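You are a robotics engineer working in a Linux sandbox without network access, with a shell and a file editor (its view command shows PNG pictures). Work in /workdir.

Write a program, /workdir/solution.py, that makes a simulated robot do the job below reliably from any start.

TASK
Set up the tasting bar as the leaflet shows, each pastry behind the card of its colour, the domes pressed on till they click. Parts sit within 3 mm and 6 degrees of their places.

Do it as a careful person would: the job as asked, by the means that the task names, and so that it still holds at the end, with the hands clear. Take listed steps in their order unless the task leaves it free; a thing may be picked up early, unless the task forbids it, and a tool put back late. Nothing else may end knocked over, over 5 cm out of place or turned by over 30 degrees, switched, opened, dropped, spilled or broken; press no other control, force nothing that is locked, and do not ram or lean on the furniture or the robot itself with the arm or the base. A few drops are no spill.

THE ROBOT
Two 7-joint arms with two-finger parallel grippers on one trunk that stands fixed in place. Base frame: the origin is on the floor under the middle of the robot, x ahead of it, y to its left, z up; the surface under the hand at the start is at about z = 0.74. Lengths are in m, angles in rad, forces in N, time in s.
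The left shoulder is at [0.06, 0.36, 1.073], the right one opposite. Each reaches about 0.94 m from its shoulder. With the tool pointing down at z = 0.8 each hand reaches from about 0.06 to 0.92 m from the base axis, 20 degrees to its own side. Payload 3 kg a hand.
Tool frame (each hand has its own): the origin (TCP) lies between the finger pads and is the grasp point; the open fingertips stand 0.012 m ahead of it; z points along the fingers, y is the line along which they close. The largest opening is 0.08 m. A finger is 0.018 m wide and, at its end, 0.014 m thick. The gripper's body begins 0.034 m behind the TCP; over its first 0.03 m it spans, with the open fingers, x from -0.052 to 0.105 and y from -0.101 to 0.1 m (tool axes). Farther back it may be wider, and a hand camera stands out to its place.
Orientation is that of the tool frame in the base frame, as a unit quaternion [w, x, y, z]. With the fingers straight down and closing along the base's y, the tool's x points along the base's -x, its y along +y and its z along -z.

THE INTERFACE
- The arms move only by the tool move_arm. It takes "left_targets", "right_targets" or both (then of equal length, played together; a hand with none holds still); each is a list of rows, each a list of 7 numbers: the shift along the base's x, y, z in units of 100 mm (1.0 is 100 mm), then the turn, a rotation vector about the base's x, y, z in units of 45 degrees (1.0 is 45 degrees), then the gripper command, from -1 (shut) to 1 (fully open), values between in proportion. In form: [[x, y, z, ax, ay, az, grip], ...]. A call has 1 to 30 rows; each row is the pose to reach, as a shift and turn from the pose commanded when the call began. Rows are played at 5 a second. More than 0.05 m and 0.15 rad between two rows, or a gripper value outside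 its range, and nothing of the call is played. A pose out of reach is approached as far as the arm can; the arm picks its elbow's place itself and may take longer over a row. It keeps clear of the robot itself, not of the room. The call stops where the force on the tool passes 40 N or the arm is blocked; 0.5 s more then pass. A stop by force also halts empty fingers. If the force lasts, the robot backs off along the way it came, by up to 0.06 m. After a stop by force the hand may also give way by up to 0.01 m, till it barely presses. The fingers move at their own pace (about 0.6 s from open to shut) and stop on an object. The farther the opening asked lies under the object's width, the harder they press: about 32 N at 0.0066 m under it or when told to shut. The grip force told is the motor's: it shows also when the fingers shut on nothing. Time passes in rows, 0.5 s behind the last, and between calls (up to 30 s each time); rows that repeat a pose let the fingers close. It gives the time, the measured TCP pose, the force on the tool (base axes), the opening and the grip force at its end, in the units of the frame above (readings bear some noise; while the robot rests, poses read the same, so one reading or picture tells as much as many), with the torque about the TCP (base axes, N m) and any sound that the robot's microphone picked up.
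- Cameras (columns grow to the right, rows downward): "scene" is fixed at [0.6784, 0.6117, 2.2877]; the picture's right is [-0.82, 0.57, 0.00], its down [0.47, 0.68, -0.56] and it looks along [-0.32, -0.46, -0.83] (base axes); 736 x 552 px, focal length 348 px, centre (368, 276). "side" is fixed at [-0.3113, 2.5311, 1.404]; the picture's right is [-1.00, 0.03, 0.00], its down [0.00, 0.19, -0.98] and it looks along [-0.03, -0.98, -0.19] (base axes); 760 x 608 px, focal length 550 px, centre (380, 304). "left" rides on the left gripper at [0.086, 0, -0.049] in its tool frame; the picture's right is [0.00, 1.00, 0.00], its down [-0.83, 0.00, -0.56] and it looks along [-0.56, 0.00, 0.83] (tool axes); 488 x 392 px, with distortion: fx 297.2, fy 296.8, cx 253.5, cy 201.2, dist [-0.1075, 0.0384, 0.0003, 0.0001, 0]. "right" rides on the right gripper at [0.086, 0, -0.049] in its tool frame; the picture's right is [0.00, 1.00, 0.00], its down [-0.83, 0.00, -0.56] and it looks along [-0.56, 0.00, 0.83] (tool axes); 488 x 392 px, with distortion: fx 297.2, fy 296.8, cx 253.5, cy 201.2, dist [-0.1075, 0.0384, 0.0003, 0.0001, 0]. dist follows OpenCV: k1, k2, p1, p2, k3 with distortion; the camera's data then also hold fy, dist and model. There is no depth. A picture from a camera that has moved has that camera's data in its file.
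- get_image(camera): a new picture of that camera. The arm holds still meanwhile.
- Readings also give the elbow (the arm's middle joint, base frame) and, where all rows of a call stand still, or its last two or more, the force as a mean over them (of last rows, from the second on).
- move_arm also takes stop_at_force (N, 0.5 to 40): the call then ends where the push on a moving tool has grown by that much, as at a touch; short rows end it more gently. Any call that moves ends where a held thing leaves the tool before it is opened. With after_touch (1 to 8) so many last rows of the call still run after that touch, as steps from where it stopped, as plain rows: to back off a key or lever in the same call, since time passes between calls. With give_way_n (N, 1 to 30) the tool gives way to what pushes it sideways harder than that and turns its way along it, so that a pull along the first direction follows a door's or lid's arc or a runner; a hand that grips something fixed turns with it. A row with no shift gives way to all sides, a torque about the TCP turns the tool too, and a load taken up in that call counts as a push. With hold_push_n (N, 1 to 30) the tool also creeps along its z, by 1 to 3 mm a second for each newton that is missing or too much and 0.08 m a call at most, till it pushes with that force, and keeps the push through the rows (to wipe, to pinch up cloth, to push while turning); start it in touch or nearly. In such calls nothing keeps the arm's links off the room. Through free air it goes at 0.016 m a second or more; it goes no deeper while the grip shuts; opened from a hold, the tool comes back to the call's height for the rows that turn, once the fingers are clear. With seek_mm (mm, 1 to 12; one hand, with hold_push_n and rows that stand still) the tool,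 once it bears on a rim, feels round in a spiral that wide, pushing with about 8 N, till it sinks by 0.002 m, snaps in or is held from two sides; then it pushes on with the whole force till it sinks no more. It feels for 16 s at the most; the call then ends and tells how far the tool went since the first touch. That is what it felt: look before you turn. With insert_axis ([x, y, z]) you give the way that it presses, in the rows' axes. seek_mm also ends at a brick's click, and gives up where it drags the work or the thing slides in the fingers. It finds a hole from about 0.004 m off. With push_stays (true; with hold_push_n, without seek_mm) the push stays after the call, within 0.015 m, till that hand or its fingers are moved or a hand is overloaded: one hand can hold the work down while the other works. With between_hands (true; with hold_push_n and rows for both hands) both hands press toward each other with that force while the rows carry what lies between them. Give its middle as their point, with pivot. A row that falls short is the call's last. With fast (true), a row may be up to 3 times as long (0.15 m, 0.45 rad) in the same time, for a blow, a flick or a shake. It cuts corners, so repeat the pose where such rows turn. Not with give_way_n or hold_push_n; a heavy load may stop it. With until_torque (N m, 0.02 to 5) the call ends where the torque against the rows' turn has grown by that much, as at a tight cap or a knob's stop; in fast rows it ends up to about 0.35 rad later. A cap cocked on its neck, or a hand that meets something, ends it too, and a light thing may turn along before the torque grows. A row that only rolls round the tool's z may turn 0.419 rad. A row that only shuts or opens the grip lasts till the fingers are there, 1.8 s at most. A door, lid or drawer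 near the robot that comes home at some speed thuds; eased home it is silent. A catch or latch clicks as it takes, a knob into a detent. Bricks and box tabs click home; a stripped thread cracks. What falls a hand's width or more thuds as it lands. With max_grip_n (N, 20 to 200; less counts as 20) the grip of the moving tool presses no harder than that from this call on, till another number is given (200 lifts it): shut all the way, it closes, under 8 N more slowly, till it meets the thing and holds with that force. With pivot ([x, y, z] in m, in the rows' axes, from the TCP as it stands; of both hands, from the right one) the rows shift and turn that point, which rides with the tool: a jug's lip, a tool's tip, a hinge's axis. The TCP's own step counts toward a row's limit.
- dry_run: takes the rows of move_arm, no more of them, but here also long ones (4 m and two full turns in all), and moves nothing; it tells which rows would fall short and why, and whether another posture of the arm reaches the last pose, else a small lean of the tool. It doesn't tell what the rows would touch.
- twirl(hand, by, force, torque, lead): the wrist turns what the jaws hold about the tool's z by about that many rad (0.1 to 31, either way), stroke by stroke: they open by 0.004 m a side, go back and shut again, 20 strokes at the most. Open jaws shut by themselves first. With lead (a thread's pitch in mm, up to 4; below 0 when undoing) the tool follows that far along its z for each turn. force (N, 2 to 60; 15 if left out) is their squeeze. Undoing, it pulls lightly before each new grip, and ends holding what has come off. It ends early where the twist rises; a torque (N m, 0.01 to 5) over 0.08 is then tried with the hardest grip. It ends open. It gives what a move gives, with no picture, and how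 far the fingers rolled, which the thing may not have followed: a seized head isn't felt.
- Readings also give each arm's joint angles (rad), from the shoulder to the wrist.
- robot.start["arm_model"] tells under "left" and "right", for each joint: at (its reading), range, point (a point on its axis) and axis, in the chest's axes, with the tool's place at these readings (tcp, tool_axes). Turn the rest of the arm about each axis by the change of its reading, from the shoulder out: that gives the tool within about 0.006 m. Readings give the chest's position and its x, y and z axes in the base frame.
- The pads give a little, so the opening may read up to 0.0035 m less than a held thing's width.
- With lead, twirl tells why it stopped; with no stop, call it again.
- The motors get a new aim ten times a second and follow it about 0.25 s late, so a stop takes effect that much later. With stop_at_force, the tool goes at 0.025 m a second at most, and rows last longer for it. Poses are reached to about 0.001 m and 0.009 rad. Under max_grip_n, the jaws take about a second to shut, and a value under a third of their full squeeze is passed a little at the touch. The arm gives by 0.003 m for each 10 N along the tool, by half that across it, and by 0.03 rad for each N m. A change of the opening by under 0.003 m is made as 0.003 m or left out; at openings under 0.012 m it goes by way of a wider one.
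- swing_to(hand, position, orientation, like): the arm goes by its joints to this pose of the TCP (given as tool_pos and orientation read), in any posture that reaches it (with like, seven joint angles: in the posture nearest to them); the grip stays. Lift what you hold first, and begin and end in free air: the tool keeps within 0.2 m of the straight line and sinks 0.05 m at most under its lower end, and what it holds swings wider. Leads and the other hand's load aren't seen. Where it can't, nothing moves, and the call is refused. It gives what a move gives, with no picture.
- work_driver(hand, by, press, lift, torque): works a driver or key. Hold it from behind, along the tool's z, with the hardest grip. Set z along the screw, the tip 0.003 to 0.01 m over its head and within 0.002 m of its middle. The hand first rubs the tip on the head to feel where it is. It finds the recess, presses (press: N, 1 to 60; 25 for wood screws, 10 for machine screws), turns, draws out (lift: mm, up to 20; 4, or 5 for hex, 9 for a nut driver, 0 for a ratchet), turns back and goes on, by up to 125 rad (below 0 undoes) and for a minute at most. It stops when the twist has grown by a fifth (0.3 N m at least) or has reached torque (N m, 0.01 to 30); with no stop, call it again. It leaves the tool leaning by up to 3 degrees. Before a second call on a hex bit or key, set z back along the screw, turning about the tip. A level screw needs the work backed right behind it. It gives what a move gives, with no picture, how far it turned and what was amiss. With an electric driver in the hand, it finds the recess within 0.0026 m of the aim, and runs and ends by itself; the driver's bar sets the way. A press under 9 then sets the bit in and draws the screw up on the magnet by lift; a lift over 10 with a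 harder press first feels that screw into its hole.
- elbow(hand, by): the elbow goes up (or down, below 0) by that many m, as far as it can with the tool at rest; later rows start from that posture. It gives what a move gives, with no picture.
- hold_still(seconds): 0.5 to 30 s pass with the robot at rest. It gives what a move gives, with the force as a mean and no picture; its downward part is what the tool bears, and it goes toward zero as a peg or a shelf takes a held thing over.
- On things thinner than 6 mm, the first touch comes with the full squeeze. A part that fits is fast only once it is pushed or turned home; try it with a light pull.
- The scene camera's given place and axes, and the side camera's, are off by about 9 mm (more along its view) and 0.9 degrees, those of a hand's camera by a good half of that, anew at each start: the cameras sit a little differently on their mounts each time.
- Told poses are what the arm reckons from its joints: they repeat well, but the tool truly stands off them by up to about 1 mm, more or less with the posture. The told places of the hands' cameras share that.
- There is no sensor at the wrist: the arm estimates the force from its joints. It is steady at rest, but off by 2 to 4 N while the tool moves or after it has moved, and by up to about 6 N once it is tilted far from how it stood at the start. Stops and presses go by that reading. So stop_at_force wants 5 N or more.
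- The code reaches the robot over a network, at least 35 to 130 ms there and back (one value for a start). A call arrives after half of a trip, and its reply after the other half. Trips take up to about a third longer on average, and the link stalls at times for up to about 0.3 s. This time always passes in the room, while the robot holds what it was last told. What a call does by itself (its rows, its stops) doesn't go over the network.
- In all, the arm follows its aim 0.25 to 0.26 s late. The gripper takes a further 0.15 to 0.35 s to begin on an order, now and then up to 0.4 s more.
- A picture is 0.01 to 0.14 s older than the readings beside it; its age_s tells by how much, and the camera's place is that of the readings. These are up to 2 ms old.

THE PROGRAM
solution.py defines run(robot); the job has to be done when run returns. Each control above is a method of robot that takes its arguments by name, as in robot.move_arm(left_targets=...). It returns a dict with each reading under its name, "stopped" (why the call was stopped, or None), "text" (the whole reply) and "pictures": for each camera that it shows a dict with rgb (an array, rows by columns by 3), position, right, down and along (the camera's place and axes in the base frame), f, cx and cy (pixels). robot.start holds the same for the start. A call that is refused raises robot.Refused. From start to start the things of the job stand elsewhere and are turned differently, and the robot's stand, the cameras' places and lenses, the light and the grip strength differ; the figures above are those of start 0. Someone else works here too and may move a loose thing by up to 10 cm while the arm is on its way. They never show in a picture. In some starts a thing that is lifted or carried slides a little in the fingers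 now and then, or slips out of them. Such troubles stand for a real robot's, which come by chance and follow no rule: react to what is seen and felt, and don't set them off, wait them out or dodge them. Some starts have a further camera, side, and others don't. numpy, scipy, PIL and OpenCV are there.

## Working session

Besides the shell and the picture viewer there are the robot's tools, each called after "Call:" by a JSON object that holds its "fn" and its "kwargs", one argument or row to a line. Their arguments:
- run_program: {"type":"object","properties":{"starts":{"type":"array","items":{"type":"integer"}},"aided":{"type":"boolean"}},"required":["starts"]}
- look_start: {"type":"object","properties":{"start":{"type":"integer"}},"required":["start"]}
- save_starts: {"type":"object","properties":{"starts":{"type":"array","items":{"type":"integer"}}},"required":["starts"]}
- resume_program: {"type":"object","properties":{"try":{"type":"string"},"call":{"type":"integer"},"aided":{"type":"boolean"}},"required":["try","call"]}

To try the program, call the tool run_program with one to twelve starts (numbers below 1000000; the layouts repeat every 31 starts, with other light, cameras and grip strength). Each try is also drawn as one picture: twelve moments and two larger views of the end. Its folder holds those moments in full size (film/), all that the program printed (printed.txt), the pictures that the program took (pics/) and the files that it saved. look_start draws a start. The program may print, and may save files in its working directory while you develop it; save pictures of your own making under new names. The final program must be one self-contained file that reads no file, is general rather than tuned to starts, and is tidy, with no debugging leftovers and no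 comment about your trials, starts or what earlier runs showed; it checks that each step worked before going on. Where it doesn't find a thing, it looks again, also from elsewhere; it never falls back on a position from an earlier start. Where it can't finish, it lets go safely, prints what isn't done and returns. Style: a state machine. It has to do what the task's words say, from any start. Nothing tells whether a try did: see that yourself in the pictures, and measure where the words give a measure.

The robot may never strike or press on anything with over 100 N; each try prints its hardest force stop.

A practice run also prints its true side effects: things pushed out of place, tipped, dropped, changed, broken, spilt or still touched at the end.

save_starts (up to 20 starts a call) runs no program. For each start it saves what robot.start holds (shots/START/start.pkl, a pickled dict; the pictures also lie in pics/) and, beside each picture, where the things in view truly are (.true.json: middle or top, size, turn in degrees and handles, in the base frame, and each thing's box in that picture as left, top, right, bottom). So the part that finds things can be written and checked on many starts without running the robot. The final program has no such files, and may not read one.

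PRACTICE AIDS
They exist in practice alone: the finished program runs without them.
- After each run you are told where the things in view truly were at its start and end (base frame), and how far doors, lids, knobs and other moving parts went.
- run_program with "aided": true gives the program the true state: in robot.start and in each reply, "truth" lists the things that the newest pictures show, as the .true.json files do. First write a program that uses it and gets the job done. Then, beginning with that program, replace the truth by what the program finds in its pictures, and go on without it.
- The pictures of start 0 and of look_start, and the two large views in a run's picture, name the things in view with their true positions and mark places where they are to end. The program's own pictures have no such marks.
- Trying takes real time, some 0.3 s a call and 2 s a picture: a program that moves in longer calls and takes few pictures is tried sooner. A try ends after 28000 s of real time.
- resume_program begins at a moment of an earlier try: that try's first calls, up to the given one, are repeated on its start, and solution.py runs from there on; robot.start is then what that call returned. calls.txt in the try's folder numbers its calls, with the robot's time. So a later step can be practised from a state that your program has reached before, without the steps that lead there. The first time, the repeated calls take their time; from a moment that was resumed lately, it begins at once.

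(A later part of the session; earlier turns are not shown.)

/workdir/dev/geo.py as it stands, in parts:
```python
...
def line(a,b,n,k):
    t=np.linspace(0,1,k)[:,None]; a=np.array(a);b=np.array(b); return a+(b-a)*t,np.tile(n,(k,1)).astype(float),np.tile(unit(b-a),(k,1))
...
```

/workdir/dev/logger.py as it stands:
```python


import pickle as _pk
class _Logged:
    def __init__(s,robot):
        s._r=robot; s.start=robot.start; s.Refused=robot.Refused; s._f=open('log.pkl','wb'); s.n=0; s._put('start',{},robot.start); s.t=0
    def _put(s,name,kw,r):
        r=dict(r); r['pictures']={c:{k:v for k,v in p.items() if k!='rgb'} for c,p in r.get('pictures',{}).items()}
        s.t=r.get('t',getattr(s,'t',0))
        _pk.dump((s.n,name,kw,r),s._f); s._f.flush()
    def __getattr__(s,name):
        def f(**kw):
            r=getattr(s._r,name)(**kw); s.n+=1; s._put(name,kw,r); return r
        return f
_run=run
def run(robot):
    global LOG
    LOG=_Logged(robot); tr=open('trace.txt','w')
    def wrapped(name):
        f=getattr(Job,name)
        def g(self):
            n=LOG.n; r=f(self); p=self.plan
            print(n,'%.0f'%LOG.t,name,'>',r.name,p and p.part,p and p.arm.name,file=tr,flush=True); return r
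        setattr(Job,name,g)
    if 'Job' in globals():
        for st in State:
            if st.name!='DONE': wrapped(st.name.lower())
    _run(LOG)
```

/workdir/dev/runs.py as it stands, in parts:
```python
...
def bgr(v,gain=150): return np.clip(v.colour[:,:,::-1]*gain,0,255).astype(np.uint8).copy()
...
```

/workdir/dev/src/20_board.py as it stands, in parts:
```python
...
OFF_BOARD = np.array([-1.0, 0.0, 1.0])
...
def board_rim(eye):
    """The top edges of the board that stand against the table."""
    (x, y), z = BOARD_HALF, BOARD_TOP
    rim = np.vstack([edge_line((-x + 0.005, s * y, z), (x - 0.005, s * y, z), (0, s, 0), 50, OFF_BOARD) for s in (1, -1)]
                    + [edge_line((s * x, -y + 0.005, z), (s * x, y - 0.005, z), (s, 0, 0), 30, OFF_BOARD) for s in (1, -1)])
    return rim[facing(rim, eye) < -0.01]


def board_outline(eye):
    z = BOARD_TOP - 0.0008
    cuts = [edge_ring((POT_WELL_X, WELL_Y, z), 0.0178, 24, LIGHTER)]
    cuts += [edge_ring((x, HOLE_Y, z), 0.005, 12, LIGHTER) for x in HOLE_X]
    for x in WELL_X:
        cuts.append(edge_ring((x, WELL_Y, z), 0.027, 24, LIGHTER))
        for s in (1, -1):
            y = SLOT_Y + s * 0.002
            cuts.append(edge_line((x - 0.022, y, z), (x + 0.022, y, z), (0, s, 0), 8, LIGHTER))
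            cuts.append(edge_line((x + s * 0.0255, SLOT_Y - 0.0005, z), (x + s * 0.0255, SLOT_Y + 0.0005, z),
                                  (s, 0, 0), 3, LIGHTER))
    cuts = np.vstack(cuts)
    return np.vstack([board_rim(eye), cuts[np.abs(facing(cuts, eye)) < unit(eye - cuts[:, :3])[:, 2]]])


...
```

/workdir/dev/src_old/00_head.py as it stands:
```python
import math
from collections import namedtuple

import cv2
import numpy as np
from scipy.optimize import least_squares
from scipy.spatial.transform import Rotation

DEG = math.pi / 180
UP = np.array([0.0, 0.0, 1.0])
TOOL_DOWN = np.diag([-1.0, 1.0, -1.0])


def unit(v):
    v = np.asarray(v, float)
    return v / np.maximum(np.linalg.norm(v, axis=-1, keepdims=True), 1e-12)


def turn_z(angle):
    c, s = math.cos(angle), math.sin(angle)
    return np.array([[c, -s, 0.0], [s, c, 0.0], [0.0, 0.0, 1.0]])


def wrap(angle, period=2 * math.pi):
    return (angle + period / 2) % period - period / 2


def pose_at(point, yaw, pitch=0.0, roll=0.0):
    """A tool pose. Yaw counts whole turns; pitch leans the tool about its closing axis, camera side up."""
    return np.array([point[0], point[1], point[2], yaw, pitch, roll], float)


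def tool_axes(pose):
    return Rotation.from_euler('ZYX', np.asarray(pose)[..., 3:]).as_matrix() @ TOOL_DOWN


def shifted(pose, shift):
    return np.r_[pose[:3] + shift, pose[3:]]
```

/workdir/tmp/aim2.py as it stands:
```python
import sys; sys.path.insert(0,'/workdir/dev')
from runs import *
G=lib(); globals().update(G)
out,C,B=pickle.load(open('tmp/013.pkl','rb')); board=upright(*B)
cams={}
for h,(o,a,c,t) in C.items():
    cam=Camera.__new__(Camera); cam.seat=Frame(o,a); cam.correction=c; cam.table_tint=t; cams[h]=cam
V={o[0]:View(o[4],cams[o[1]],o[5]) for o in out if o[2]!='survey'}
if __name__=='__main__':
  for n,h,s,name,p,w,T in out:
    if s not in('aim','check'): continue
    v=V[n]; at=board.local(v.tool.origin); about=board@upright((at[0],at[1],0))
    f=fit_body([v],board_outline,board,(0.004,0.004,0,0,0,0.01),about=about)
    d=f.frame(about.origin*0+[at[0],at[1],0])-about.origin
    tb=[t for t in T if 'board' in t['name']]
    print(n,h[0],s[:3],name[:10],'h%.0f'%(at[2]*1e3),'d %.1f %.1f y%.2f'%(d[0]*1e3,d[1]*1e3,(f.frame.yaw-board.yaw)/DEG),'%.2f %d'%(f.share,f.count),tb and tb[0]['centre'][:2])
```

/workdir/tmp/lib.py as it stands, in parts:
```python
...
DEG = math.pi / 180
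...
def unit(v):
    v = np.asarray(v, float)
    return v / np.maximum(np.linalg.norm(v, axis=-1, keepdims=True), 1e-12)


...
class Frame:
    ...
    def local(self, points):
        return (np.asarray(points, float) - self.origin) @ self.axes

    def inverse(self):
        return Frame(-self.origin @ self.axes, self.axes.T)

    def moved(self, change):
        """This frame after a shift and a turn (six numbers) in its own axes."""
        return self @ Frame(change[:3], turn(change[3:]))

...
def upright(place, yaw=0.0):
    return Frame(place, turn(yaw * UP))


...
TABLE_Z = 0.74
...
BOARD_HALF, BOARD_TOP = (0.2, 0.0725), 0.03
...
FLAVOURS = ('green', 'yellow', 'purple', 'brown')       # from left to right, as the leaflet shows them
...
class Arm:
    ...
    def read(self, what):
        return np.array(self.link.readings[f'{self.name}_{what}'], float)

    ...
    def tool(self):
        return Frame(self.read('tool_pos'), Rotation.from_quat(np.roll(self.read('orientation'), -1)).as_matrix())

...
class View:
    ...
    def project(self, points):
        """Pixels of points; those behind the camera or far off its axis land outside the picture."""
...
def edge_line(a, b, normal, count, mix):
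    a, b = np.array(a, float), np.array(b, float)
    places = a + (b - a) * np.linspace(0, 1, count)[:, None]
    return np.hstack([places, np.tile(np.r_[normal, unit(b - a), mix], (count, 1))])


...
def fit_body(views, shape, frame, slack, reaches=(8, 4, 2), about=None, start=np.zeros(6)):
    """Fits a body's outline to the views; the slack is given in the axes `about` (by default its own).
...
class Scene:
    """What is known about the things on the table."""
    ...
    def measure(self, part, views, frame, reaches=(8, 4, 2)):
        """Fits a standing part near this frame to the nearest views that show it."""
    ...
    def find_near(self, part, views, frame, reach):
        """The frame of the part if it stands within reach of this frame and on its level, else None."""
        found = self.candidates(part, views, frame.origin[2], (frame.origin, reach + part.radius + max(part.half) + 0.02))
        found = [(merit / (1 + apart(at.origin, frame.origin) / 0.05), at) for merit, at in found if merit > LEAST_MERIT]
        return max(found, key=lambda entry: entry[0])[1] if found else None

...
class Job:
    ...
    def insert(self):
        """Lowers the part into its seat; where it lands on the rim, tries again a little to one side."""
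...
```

View /workdir/tmp/a.png

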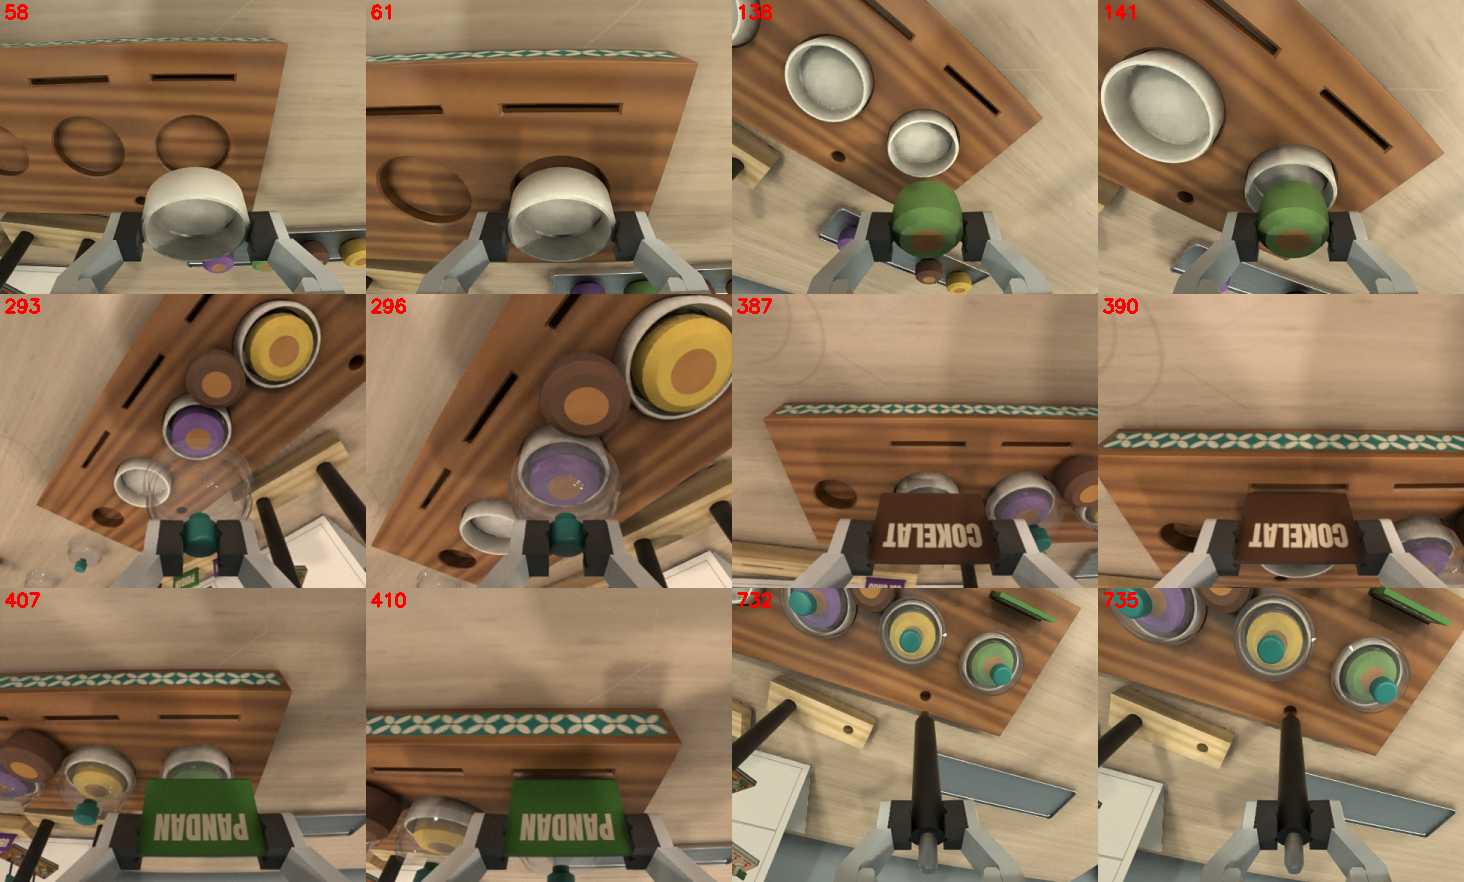

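```bash
cd /workdir && cat > tmp/band.py <<'E'
import sys; sys.path.insert(0,'/workdir/tmp')
from aim2 import *
b=board.moved((0,-0.0003,0,0,0,0)); ims=[]
for n,u0 in ((390,0.13),(387,0.13),(410,-0.14),(407,-0.14)):
    v=V[n]; res=0.0002; gx,gy=np.meshgrid(u0+(np.arange(700)-350)*res,0.036-np.arange(210)*res)
    uv=v.project(b(np.stack([gx,0*gx-BOARD_HALF[1],gy],-1))).astype(np.float32)
    im=cv2.remap(bgr(v),uv[...,0],uv[...,1],cv2.INTER_CUBIC)
    for z in range(0,35,5):
        y=int(round((36-z)/.2)); cv2.line(im,(0,y),(25,y),(0,0,255)); cv2.putText(im,str(z),(28,y+4),0,.35,(0,0,255))
    for u in range(-200,201,10):
        x=int(round((u/1000-u0)/res+350)); cv2.line(im,(x,0),(x,8),(0,0,255)); 
        if u%20==0: cv2.putText(im,str(u),(x-12,20),0,.35,(0,0,255))
    ims.append(im)
cv2.imwrite('tmp/a.png',np.vstack([np.hstack(ims[:2]),np.hstack(ims[2:])]))
E
python3 tmp/band.py
```

```text
(no output)
```

View /workdir/tmp/a.png

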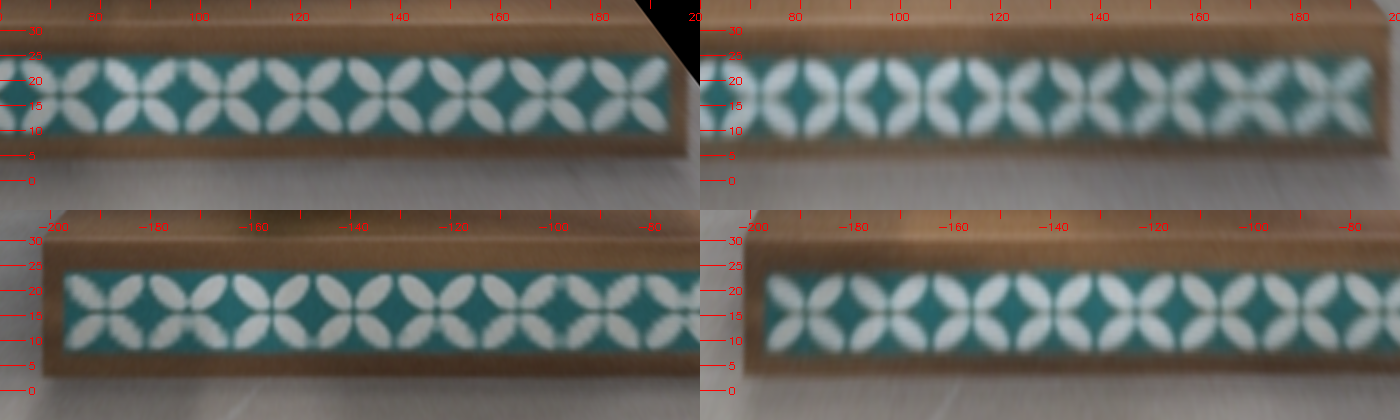

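```bash
cd /workdir && python3 - <<'E'
s=open('dev/src/20_board.py').read()
s=s.replace('''def board_outline(eye):
    z = BOARD_TOP - 0.0008''','''def board_band(eye):
    """The edges of the patterned band on the board's front."""
    x, y, low, high = 0.1957, -BOARD_HALF[1], 0.0078, 0.0241
    band = np.vstack([edge_line((-x, y, z), (x, y, z), (0, 0, s), 50, -OFF_BOARD) for s, z in ((1, high), (-1, low))]
                     + [edge_line((s * x, y, low + 0.002), (s * x, y, high - 0.002), (s, 0, 0), 6, -OFF_BOARD) for s in (1, -1)])
    return band[unit(eye - band[:, :3])[:, 1] < -0.25]


def board_outline(eye):
    z = BOARD_TOP - 0.0008''')
s=s.replace("return np.vstack([board_rim(eye), cuts[","return np.vstack([board_rim(eye), board_band(eye), cuts[")
open('dev/src/20_board.py','w').write(s)
E
python3 tmp/aim2.py | grep card; cat > tmp/inh.py <<'E'
import sys; sys.path.insert(0,'/workdir/tmp')
from aim2 import *
K={'cup':Cup,'pastry':Pastry,'dome':Dome,'card':Card,'pot':Pot,'rod':Rod}
TN={'cup':'cup','pastry':'bak','card':'flav','pot':'pot','rod':'rod','dome':'dome'}
sc=Scene(); ims=[]
for n,h,s,name,p,w,T in out:
    if s not in('approach','grasp','aim'): continue
    v=V[n]; words=name.split(); part=K[words[-1]](words[0] if words[0] in FLAVOURS else None)
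    if s=='approach':
        fr=sc.find_near(part,[v],upright((*v.tool.origin[:2],TABLE_Z+part.stands_at)),0.03); 
        if fr: f=sc.measure(part,[v],fr); print('\n',n,name,'app %.2f %d'%(f.share,f.count),end=' ')
        continue
    if s=='grasp': held=v.tool.inverse()@fr; held.origin[1]=0
    f=fit_body([v],part.held_outline,v.tool@held,(0.002,0.0005,0.005,0,2*DEG,0),(16,8,4,2),about=v.tool)
    ch=v.tool.inverse()@f.frame@held.inverse()
    tt=[t for t in T if TN[words[-1]] in t['name'] and (part.flavour or '') in t['name'] and np.linalg.norm(np.array(t['centre'])-v.tool.origin)<.06]
    tz=''
    if tt: e=v.tool.local(tt[0]['centre'])-held((0,0,part.height/2)); tz='T%.0f,%.0f'%(e[0]*1e3,e[2]*1e3)
    d=v.tool.local(f.frame((0,0,part.height/2)))-held((0,0,part.height/2))
    print('| %.1f %.1f %.1f p%.1f %.2f %d'%(*(d*1e3),cv2.Rodrigues(ch.axes)[0][1,0]/DEG,f.share,f.count),tz,end=' ')
E
python3 tmp/inh.py
```

```text
387 r aim brown card h110 d 0.3 0.5 y-0.01 0.71 158 [0.649, 0.052]
390 r aim brown card h67 d 0.5 0.3 y0.04 0.68 87 [0.649, 0.052]
395 r che brown card h110 d 0.4 0.8 y0.04 0.77 169 [0.649, 0.052]
407 r aim green card h110 d -0.3 1.6 y0.14 0.58 112 [0.649, 0.052]
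410 r aim green card h68 d -0.4 1.8 y0.10 0.60 63 [0.649, 0.052]
415 r che green card h110 d -0.4 1.7 y0.15 0.63 121 [0.649, 0.052]

 50 cup app 0.97 78 | 0.9 -0.1 -0.6 p-0.2 0.79 49 T0,0 | 1.0 -0.1 -0.6 p-0.3 0.66 41 T1,-0 | 0.8 -0.1 -0.3 p-0.3 1.00 62 T1,-0 
 70 cup app 0.97 78 | 0.9 -0.0 -0.7 p0.1 0.70 42 T-0,-0 | 0.9 0.0 -0.6 p0.1 0.67 40 T1,0 | 0.8 -0.0 -0.5 p-0.1 0.98 59 T1,0 
 90 cup app 1.00 80 | 0.5 -0.0 -0.5 p-0.4 0.77 47 T1,0 | 0.7 0.0 -0.9 p-1.4 0.75 46 T-1,0 | 0.5 0.0 -0.3 p-0.2 1.00 61 T0,0 
 110 cup app 0.97 78 | 0.4 0.1 -0.1 p-0.3 0.97 61 T0,0 | 0.4 0.1 -0.1 p-0.4 0.94 59 T1,0 | 0.5 0.1 -0.2 p-0.3 1.00 63 T-0,-0 
 130 green pastry app 0.99 99 | -0.9 -0.2 1.3 p-1.9 0.60 50 T2,0 | -0.2 -0.2 0.7 p-2.0 0.61 51 T2,1 | -0.4 -0.2 0.9 p-1.9 0.61 51 T2,1 
 150 purple pastry app 0.89 89 | -2.8 0.1 1.0 p-1.2 0.52 44 T-1,0 | -2.4 -0.4 0.5 p-1.3 0.60 50 T-0,-0 | -1.2 0.2 -0.1 p-1.2 0.60 50 T-0,0 
 170 yellow pastry app 0.99 99 | -1.5 -0.7 -0.7 p-4.0 0.41 34 T0,0 | -0.3 -0.8 -1.4 p-3.5 0.39 32 T-1,-0 | -2.4 -0.3 0.7 p-1.2 0.54 45 T-1,0 
 190 brown pastry app 0.97 97 
 230 brown pastry app 0.64 64 | -0.8 0.1 1.8 p0.3 0.75 65 T3,0 
 285 dome app 1.00 40 | 0.2 0.1 -0.5 p0.2 0.92 11  | 0.2 0.5 -0.4 p-0.1 0.69 9  | 0.3 0.0 -0.2 p0.3 0.58 7  
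 315 dome app 1.00 40 | -0.0 -0.0 -0.6 p0.1 0.92 11  | 0.5 0.1 6.1 p0.3 0.67 10  | 0.9 -0.1 5.2 p0.3 1.00 13  
 344 dome app 1.00 40 | -0.3 -0.4 0.1 p-0.1 1.00 13  | 0.0 -0.1 -0.4 p0.2 0.92 11  | -0.1 -0.1 -0.2 p0.0 0.85 11  
 379 brown card app 0.93 55 | 8.6 -0.3 -4.5 p7.4 0.75 54 T2,-0 | 1.5 0.1 -2.1 p-2.5 0.86 62 T2,0 | 6.7 -0.9 -3.6 p6.9 0.73 53 T2,-1 
 399 green card app 0.80 48 | 1.5 0.1 -1.5 p1.1 0.40 29 T2,-0 | 1.3 0.1 -1.8 p-3.0 1.00 73 T2,0 | 1.5 0.1 -1.9 p-3.3 1.00 73 T2,-0 
 419 yellow card app 0.93 56 | 1.3 0.0 -1.0 p2.6 0.48 36 T2,-0 | 1.4 0.1 4.4 p-1.1 0.92 73 T4,6 
 477 purple card app 0.80 48 | 2.1 0.1 -2.0 p4.4 0.61 45 T2,-0 | 1.6 0.1 -2.3 p-3.2 0.93 69 T2,-1 | 1.9 0.2 -2.5 p-3.3 0.96 70 T3,-0 
 594 purple card app 0.58 35 
 597 purple card app 0.66 39 
 648 purple card app 0.57 34 
 651 purple card app 0.64 38 
 702 toothpick pot app 0.75 60 | -0.8 0.1 1.2 p-0.6 0.57 33  | 0.2 0.1 -1.6 p0.4 0.41 23  | 0.2 0.5 -0.2 p-0.3 0.42 24  
 724 rod app 0.95 114 | 0.1 -0.0 0.5 p-1.2 0.93 85 T-0,-1 | 0.1 -0.0 0.7 p-0.9 0.93 85 T-0,0 | 0.2 0.0 0.5 p-1.0 0.92 84 T-1,0 
 752 rod app 0.92 110 | 0.6 0.1 -1.4 p0.0 0.91 80 T0,-0 | 0.6 0.1 0.6 p-1.0 0.92 83 T0,0 | 0.5 0.1 0.7 p-1.0 0.91 82 T0,-0 
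```

```bash
cd /workdir && wc -l dev/src/* && cat dev/build.sh
```

```text
  100 dev/src/00_head.py
   33 dev/src/02_parts.py
  126 dev/src/05_arm.py
  124 dev/src/10_view.py
  163 dev/src/15_edges.py
  112 dev/src/20_board.py
   43 dev/src/22_leaflet.py
  224 dev/src/25_looks.py
  117 dev/src/30_scene.py
  113 dev/src/35_reach.py
   87 dev/src/40_plan.py
  266 dev/src/50_job.py
 1508 total
#!/bin/bash
# build.sh [experiment.py] : src + experiment + logger ; build.sh final : src only
cd /workdir
if [ "$1" = final ]; then cat dev/src/*.py > solution.py; else cat dev/src/*.py $1 dev/logger.py > solution.py; fi
python3 -m py_compile solution.py
```

```bash
cd /workdir && cat dev/src/00_head.py dev/src/02_parts.py dev/src/05_arm.py dev/src/10_view.py
```

```text
"""Sets up the tasting bar: cups, pastries, domes, cards, toothpick pot, rods and sign, in the leaflet's order.

The hand cameras are calibrated on the finger pads and the board. Parts are spotted by colour and measured by
fitting their outlines; a planner picks the hand, the grip and a clear path; a state machine does and checks each step.
"""
import copy
import itertools
import math
from collections import namedtuple
from enum import Enum, auto

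import cv2
import numpy as np
from scipy.optimize import least_squares
from scipy.spatial.transform import Rotation

DEG = math.pi / 180
UP = np.array([0.0, 0.0, 1.0])
TOOL_DOWN = np.diag([-1.0, 1.0, -1.0])


# ---------------------------------------------------------------- geometry (metres, radians)

def unit(v):
    v = np.asarray(v, float)
    return v / np.maximum(np.linalg.norm(v, axis=-1, keepdims=True), 1e-12)


def wrap(angle, period=2 * math.pi):
    return (angle + period / 2) % period - period / 2


def turn(rotation_vector):
    return cv2.Rodrigues(np.array(rotation_vector, float))[0]


def corners(x, y, z):
    return np.array(list(itertools.product(x, y, z)), float)


class Frame:
    """A place and three axes. Calling it takes points from its own axes to those it is given in."""

    def __init__(self, origin, axes=np.eye(3)):
        self.origin, self.axes = np.array(origin, float), axes

    def __call__(self, points):
        return np.asarray(points, float) @ self.axes.T + self.origin

    def __matmul__(self, other):
        return Frame(self(other.origin), self.axes @ other.axes)

    def local(self, points):
        return (np.asarray(points, float) - self.origin) @ self.axes

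    def inverse(self):
        return Frame(-self.origin @ self.axes, self.axes.T)

    def moved(self, change):
        """This frame after a shift and a turn (six numbers) in its own axes."""
        return self @ Frame(change[:3], turn(change[3:]))

    @property
    def yaw(self):
        return math.atan2(self.axes[1, 0], self.axes[0, 0])

    @property
    def tilt(self):
        return math.acos(np.clip(self.axes[2, 2], -1, 1))


def upright(place, yaw=0.0):
    return Frame(place, turn(yaw * UP))


def apart(a, b):
    """The distance of two places as seen from above."""
    return math.hypot(a[0] - b[0], a[1] - b[1])


def pose_at(point, yaw, pitch=0.0, roll=0.0):
    """A tool pose. Yaw counts whole turns; pitch leans the tool about its closing axis, camera side up."""
    return np.array([point[0], point[1], point[2], yaw, pitch, roll], float)


def tool_axes(poses):
    return Rotation.from_euler('ZYX', np.asarray(poses)[..., 3:]).as_matrix() @ TOOL_DOWN


def tool_frame(pose):
    return Frame(pose[:3], tool_axes(pose))


def tool_pose(frame, near_yaw):
    yaw, pitch, roll = Rotation.from_matrix(frame.axes @ TOOL_DOWN).as_euler('ZYX')
    return pose_at(frame.origin, near_yaw + wrap(yaw - near_yaw), pitch, roll)


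def raised(poses, by):
    return poses + np.array([0, 0, by, 0, 0, 0])


# ---------------------------------------------------------------- the table and the board

TABLE_Z = 0.74
WORK_X, WORK_Y = (0.22, 1.02), (-0.74, 0.78)

# The board's x runs from left to right as its front shows it, its y from the front to the back.
BOARD_HALF, BOARD_TOP = (0.2, 0.0725), 0.03
WELL_X, WELL_Y = (-0.145, -0.067, 0.011, 0.089), -0.0005
SLOT_Y = -0.0525
POT_WELL_X = 0.165
HOLE_X, HOLE_Y = (-0.1, 0.1), 0.0545
FLAVOURS = ('green', 'yellow', 'purple', 'brown')       # from left to right, as the leaflet shows them


class Solid:
    """An upright box with rounded corners in its frame; without half widths it is a cylinder."""

    def __init__(self, frame, half, radius, low, high):
        self.frame, self.half, self.radius, self.low, self.high = frame, half, radius, low, high
        angle = np.arange(12) * math.pi / 6
        ring = radius * np.c_[np.cos(angle), np.sin(angle), 0 * angle]
        box = corners({-half[0], half[0]}, {-half[1], half[1]}, (low, high))
        self.hull = frame((box[:, None] + ring).reshape(-1, 3))
        self.bounds = self.hull.min(axis=0), self.hull.max(axis=0)

    def distance(self, points):
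        p = self.frame.local(points)
        x, y = np.abs(p[..., 0]) - self.half[0], np.abs(p[..., 1]) - self.half[1]
        side = np.hypot(np.maximum(x, 0), np.maximum(y, 0)) + np.minimum(np.maximum(x, y), 0) - self.radius
        end = np.maximum(self.low - p[..., 2], p[..., 2] - self.high)
        return np.hypot(np.maximum(side, 0), np.maximum(end, 0)) + np.minimum(np.maximum(side, end), 0)


# ---------------------------------------------------------------- the arms

ROWS_A_SECOND, MOST_ROWS = 5, 30
FULL_OPENING = 0.08


class Link:
    """The connection to the robot; keeps the newest readings and the sounds heard."""

    def __init__(self, robot):
        self.robot, self.readings, self.sounds = robot, robot.start, []

    def call(self, control, **arguments):
        reply = getattr(self.robot, control)(**arguments)
        if 'left_tool_pos' in reply:
            self.readings = reply
        if reply.get('heard'):
            self.sounds.append(str(reply['heard']))
        return reply


class Arm:
    """One arm with its gripper and its hand camera."""

    def __init__(self, link, name):
        self.link, self.name = link, name
        self.side = 1.0 if name == 'left' else -1.0
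        start = link.robot.start
        model = start['arm_model'][name]
        self.shoulder = np.array(start['chest position']) + model['point'][0]
        self.yaw_range = model['range'][6]
        self.yaw, self.asked_opening, self.camera = 0.0, FULL_OPENING, None
        self.park = pose_at((0.42, 0.48 * self.side, 1.12), 0.0, 15 * DEG)

    def read(self, what):
        return np.array(self.link.readings[f'{self.name}_{what}'], float)

    @property
    def tool(self):
        return Frame(self.read('tool_pos'), Rotation.from_quat(np.roll(self.read('orientation'), -1)).as_matrix())

    @property
    def pose(self):
        return tool_pose(self.tool, self.yaw)

    @property
    def opening(self):
        return float(self.read('grip_width'))

    @property
    def push(self):
        """The upward force on the tool."""
        return float(self.read('ft_force')[2])

    def rows(self, shifts, turns):
        grip = float(np.clip(2 * self.asked_opening / FULL_OPENING - 1, -1, 1))
        return {f'{self.name}_targets': [[*row, grip] for row in np.c_[shifts * 10, turns / (45 * DEG)].tolist()]}

    def rows_to(self, poses):
        tool = self.tool
        return self.rows(poses[:, :3] - tool.origin, Rotation.from_matrix(tool_axes(poses) @ tool.axes.T).as_rotvec())

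    def play(self, poses, **options):
        """Plays these poses, one a row. Returns why the arm stopped early, or None."""
        for part in np.array_split(np.array(poses), math.ceil(len(poses) / MOST_ROWS)):
            stopped = self.link.call('move_arm', **self.rows_to(part), **options)['stopped']
            self.yaw = min(part[:, 3], key=lambda yaw: abs(wrap(yaw - self.pose[3])))
            if stopped:
                return stopped
        return None

    def move(self, *waypoints, speed=0.18, **options):
        """Goes through the waypoints in straight lines and comes to rest."""
        poses = spaced([self.pose, *waypoints], speed / ROWS_A_SECOND, 0.125)
        return self.play(poses + [poses[-1]], **options)

    def lower(self, goal, force, step=0.004):
        """Goes down the goal's upright line until it is there or touches something; returns the height left.

        The force is estimated and may jump in free air, so a touch counts when it repeats at the same height.
        """
        last_stop = math.inf
        while True:
            height = self.pose[2] - goal[2]
            heights = np.linspace(height, 0, max(1, math.ceil(height / step)) + 1)[1:]
            stopped = self.play([raised(goal, z) for z in heights], stop_at_force=force)
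            height = self.pose[2] - goal[2]
            if not stopped or height < 0.0012 or height > last_stop - 0.001:
                return height
            last_stop = height

    def nudge(self, shift, **options):
        """Shifts the commanded pose, also while the tool presses on something."""
        shifts = np.outer([0.5, 1, 1], shift)
        return self.link.call('move_arm', **self.rows(shifts, 0 * shifts), **options)

    def set_opening(self, opening, **options):
        self.asked_opening = opening
        self.nudge(np.zeros(3), **options)

    def can_follow(self, waypoints):
        """Asks the robot whether the arm can go through these waypoints from where it is."""
        poses = [a + (b - a) * t for a, b in itertools.pairwise([self.pose, *waypoints])
                 for t in np.linspace(0, 1, math.ceil(abs(b[3] - a[3]) / (100 * DEG) + 1e-9) + 1)[1:]]
        try:
            return 'fall short' not in self.link.call('dry_run', **self.rows_to(np.array(poses)))['text']
        except self.link.robot.Refused:
            return False

    def look(self):
        picture = self.link.call('get_image', camera=self.name)['pictures'][self.name]
        self.camera = self.camera or Camera(picture, self.tool)
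        return View(picture, self.camera, self.opening)


def spaced(waypoints, shift_step, turn_step):
    """Poses along the waypoints, at most one step apart, with a soft start and stop on each leg."""
    poses = []
    for a, b in itertools.pairwise(waypoints):
        steps = max(np.linalg.norm(b[:3] - a[:3]) / shift_step, np.linalg.norm(b[3:] - a[3:]) / turn_step)
        weights = np.ones(1) if steps < 0.5 else np.r_[0.5, np.ones(math.ceil(steps - 1 + 1e-9)), 0.5]
        if steps > 0.01 or not poses:
            poses += [a + (b - a) * t for t in np.cumsum(weights) / weights.sum()]
    return poses


# ---------------------------------------------------------------- pictures

class Camera:
    """What is known about a hand camera: its told seat in the tool, the correction to it, its colour cast."""

    def __init__(self, picture, tool):
        self.seat = tool.inverse() @ told_frame(picture)
        self.correction = np.zeros(6)
        self.table_tint = None


def told_frame(picture):
    u, _, vt = np.linalg.svd(np.array([picture['right'], picture['down'], picture['along']], float).T)
    return Frame(picture['position'], u @ vt)


class View:
    """One picture of a hand camera, with its colours scaled so that the table top is (1, 1, 1)."""

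    def __init__(self, picture, camera, opening):
        self.camera, self.opening = camera, opening
        self.told = told_frame(picture)
        self.tool = self.told @ camera.seat.inverse()
        self.focal = np.array([picture['f'], picture.get('fy', picture['f'])])
        self.centre = np.array([picture['cx'], picture['cy']])
        self.dist = np.array(picture.get('dist', np.zeros(5)), float)
        self.clear = np.ones(picture['rgb'].shape[:2], np.uint8)
        self.update()
        rgb = cv2.GaussianBlur(picture['rgb'].astype(np.float32), (0, 0), 0.6) + 4.0
        self.colour = rgb / self.table_colour(rgb)
        log = np.log(cv2.GaussianBlur(self.colour, (0, 0), 0.7))
        self.light, self.red, self.yellow = log.mean(axis=2), log[..., 0] - log[..., 1], log[..., 1] - log[..., 2]

    def correct(self, correction):
        self.frame = self.told.moved(correction)
        self.place = self.frame.origin

    def update(self):
        """Applies the camera's correction and leaves out the fingers."""
        self.correct(self.camera.correction)
        self.clear[:] = 1
        for side in (1, -1):
            for piece in finger_pieces(side, self.opening):
                self.hide(self.tool(piece))

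    def table_colour(self, rgb):
        x, y = np.meshgrid(np.arange(*WORK_X, 0.005), np.arange(*WORK_Y, 0.005))
        pixels = self.project(np.stack([x, y, 0 * x + TABLE_Z], -1))
        seen = np.log(sample(rgb, np.vstack([pixels[self.sees(pixels)], self.centre])))
        tints = -np.diff(seen, axis=1)
        tint = np.median(tints, axis=0) if self.camera.table_tint is None else self.camera.table_tint
        level = np.median(seen[:, 1])
        for radius in ((0.15, 0.08, 0.05) if self.camera.table_tint is None else (0.04,)):
            near = np.linalg.norm(tints - tint, axis=1) < radius
            if near.sum() > 0.1 * len(near):
                tint, level = np.median(tints[near], axis=0), np.median(seen[near, 1])
        if self.camera.table_tint is None:
            self.camera.table_tint = tint
        return np.exp(level + np.array([tint[0], 0, -tint[1]])).astype(np.float32)

    def hide(self, points, margin=3):
        """Leaves out what lies behind the convex body with these corner points."""
        hull = cv2.convexHull(np.clip(self.project(points), -2000, 2000).round().astype(np.int32))
        cv2.fillConvexPoly(self.clear, hull, 0)
        cv2.polylines(self.clear, [hull], True, 0, 2 * margin + 1)

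    def without(self, solids):
        """A copy that also leaves out these solids."""
        view = copy.copy(self)
        view.clear = self.clear.copy()
        for solid in solids:
            points = solid.hull[self.frame.local(solid.hull)[:, 2] > 0.005]
            if len(points) > 2:
                view.hide(points, 1)
        return view

    def project(self, points):
        """Pixels of points; those behind the camera or far off its axis land outside the picture."""
        q = self.frame.local(points)
        depth = np.maximum(q[..., 2], 1e-4)
        x, y = np.clip(q[..., 0] / depth, -9, 9), np.clip(q[..., 1] / depth, -9, 9)
        r2 = np.minimum(x * x + y * y, 2.5)
        k1, k2, p1, p2, k3 = self.dist
        gain = 1 + r2 * (k1 + r2 * (k2 + r2 * k3))
        xy = np.stack([x * gain + 2 * p1 * x * y + p2 * (r2 + 2 * x * x),
                       y * gain + p1 * (r2 + 2 * y * y) + 2 * p2 * x * y], -1)
        return xy * self.focal + self.centre

    def rays(self, pixels):
        k = np.array([[self.focal[0], 0, self.centre[0]], [0, self.focal[1], self.centre[1]], [0, 0, 1]])
        n = cv2.undistortPointsIter(np.asarray(pixels, float).reshape(-1, 1, 2), k, self.dist, None, None,
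                                    (cv2.TERM_CRITERIA_COUNT, 15, 0)).reshape(-1, 2)
        return unit(np.c_[n, np.ones(len(n))] @ self.frame.axes.T)

    def on_level(self, pixels, z):
        d = self.rays(pixels)
        return self.place + d * ((z - self.place[2]) / np.minimum(d[:, 2], -1e-3))[:, None]

    def inside(self, pixels, margin=2.0):
        rows, columns = self.clear.shape
        return np.all((pixels > margin) & (pixels < np.array([columns, rows]) - 1 - margin), axis=-1)

    def sees(self, pixels, margin=2.0):
        """Which pixels lie in the picture and clear of the fingers and of what they hold."""
        return self.inside(pixels, margin) & (sample(self.clear, pixels) > 0)


def sample(image, pixels):
    """The image's values at any array of pixels."""
    flat = np.asarray(pixels, np.float32).reshape(-1, 2)
    padded = np.pad(flat, ((0, 256 - len(flat) % 256), (0, 0))).reshape(-1, 256, 2)
    out = cv2.remap(image, padded, None, cv2.INTER_LINEAR, borderMode=cv2.BORDER_REPLICATE)
    return out.reshape((-1,) + image.shape[2:])[:len(flat)].reshape(pixels.shape[:-1] + image.shape[2:])


def finger_pieces(side, opening):
    """A finger as two convex pieces, in the tool frame."""
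    inner = opening / 2
    tip = corners((-0.009, 0.0095), (inner, inner + 0.0145), (-0.007, 0.0095))
    shank = np.vstack([corners((-0.009, 0.0105), (inner + 0.007, inner + 0.016), (-0.007,)),
                       corners((-0.011, 0.011), (inner + 0.010, inner + 0.028), (-0.030,))])
    return [piece * [1, side, 1] for piece in (tip, shank)]
```

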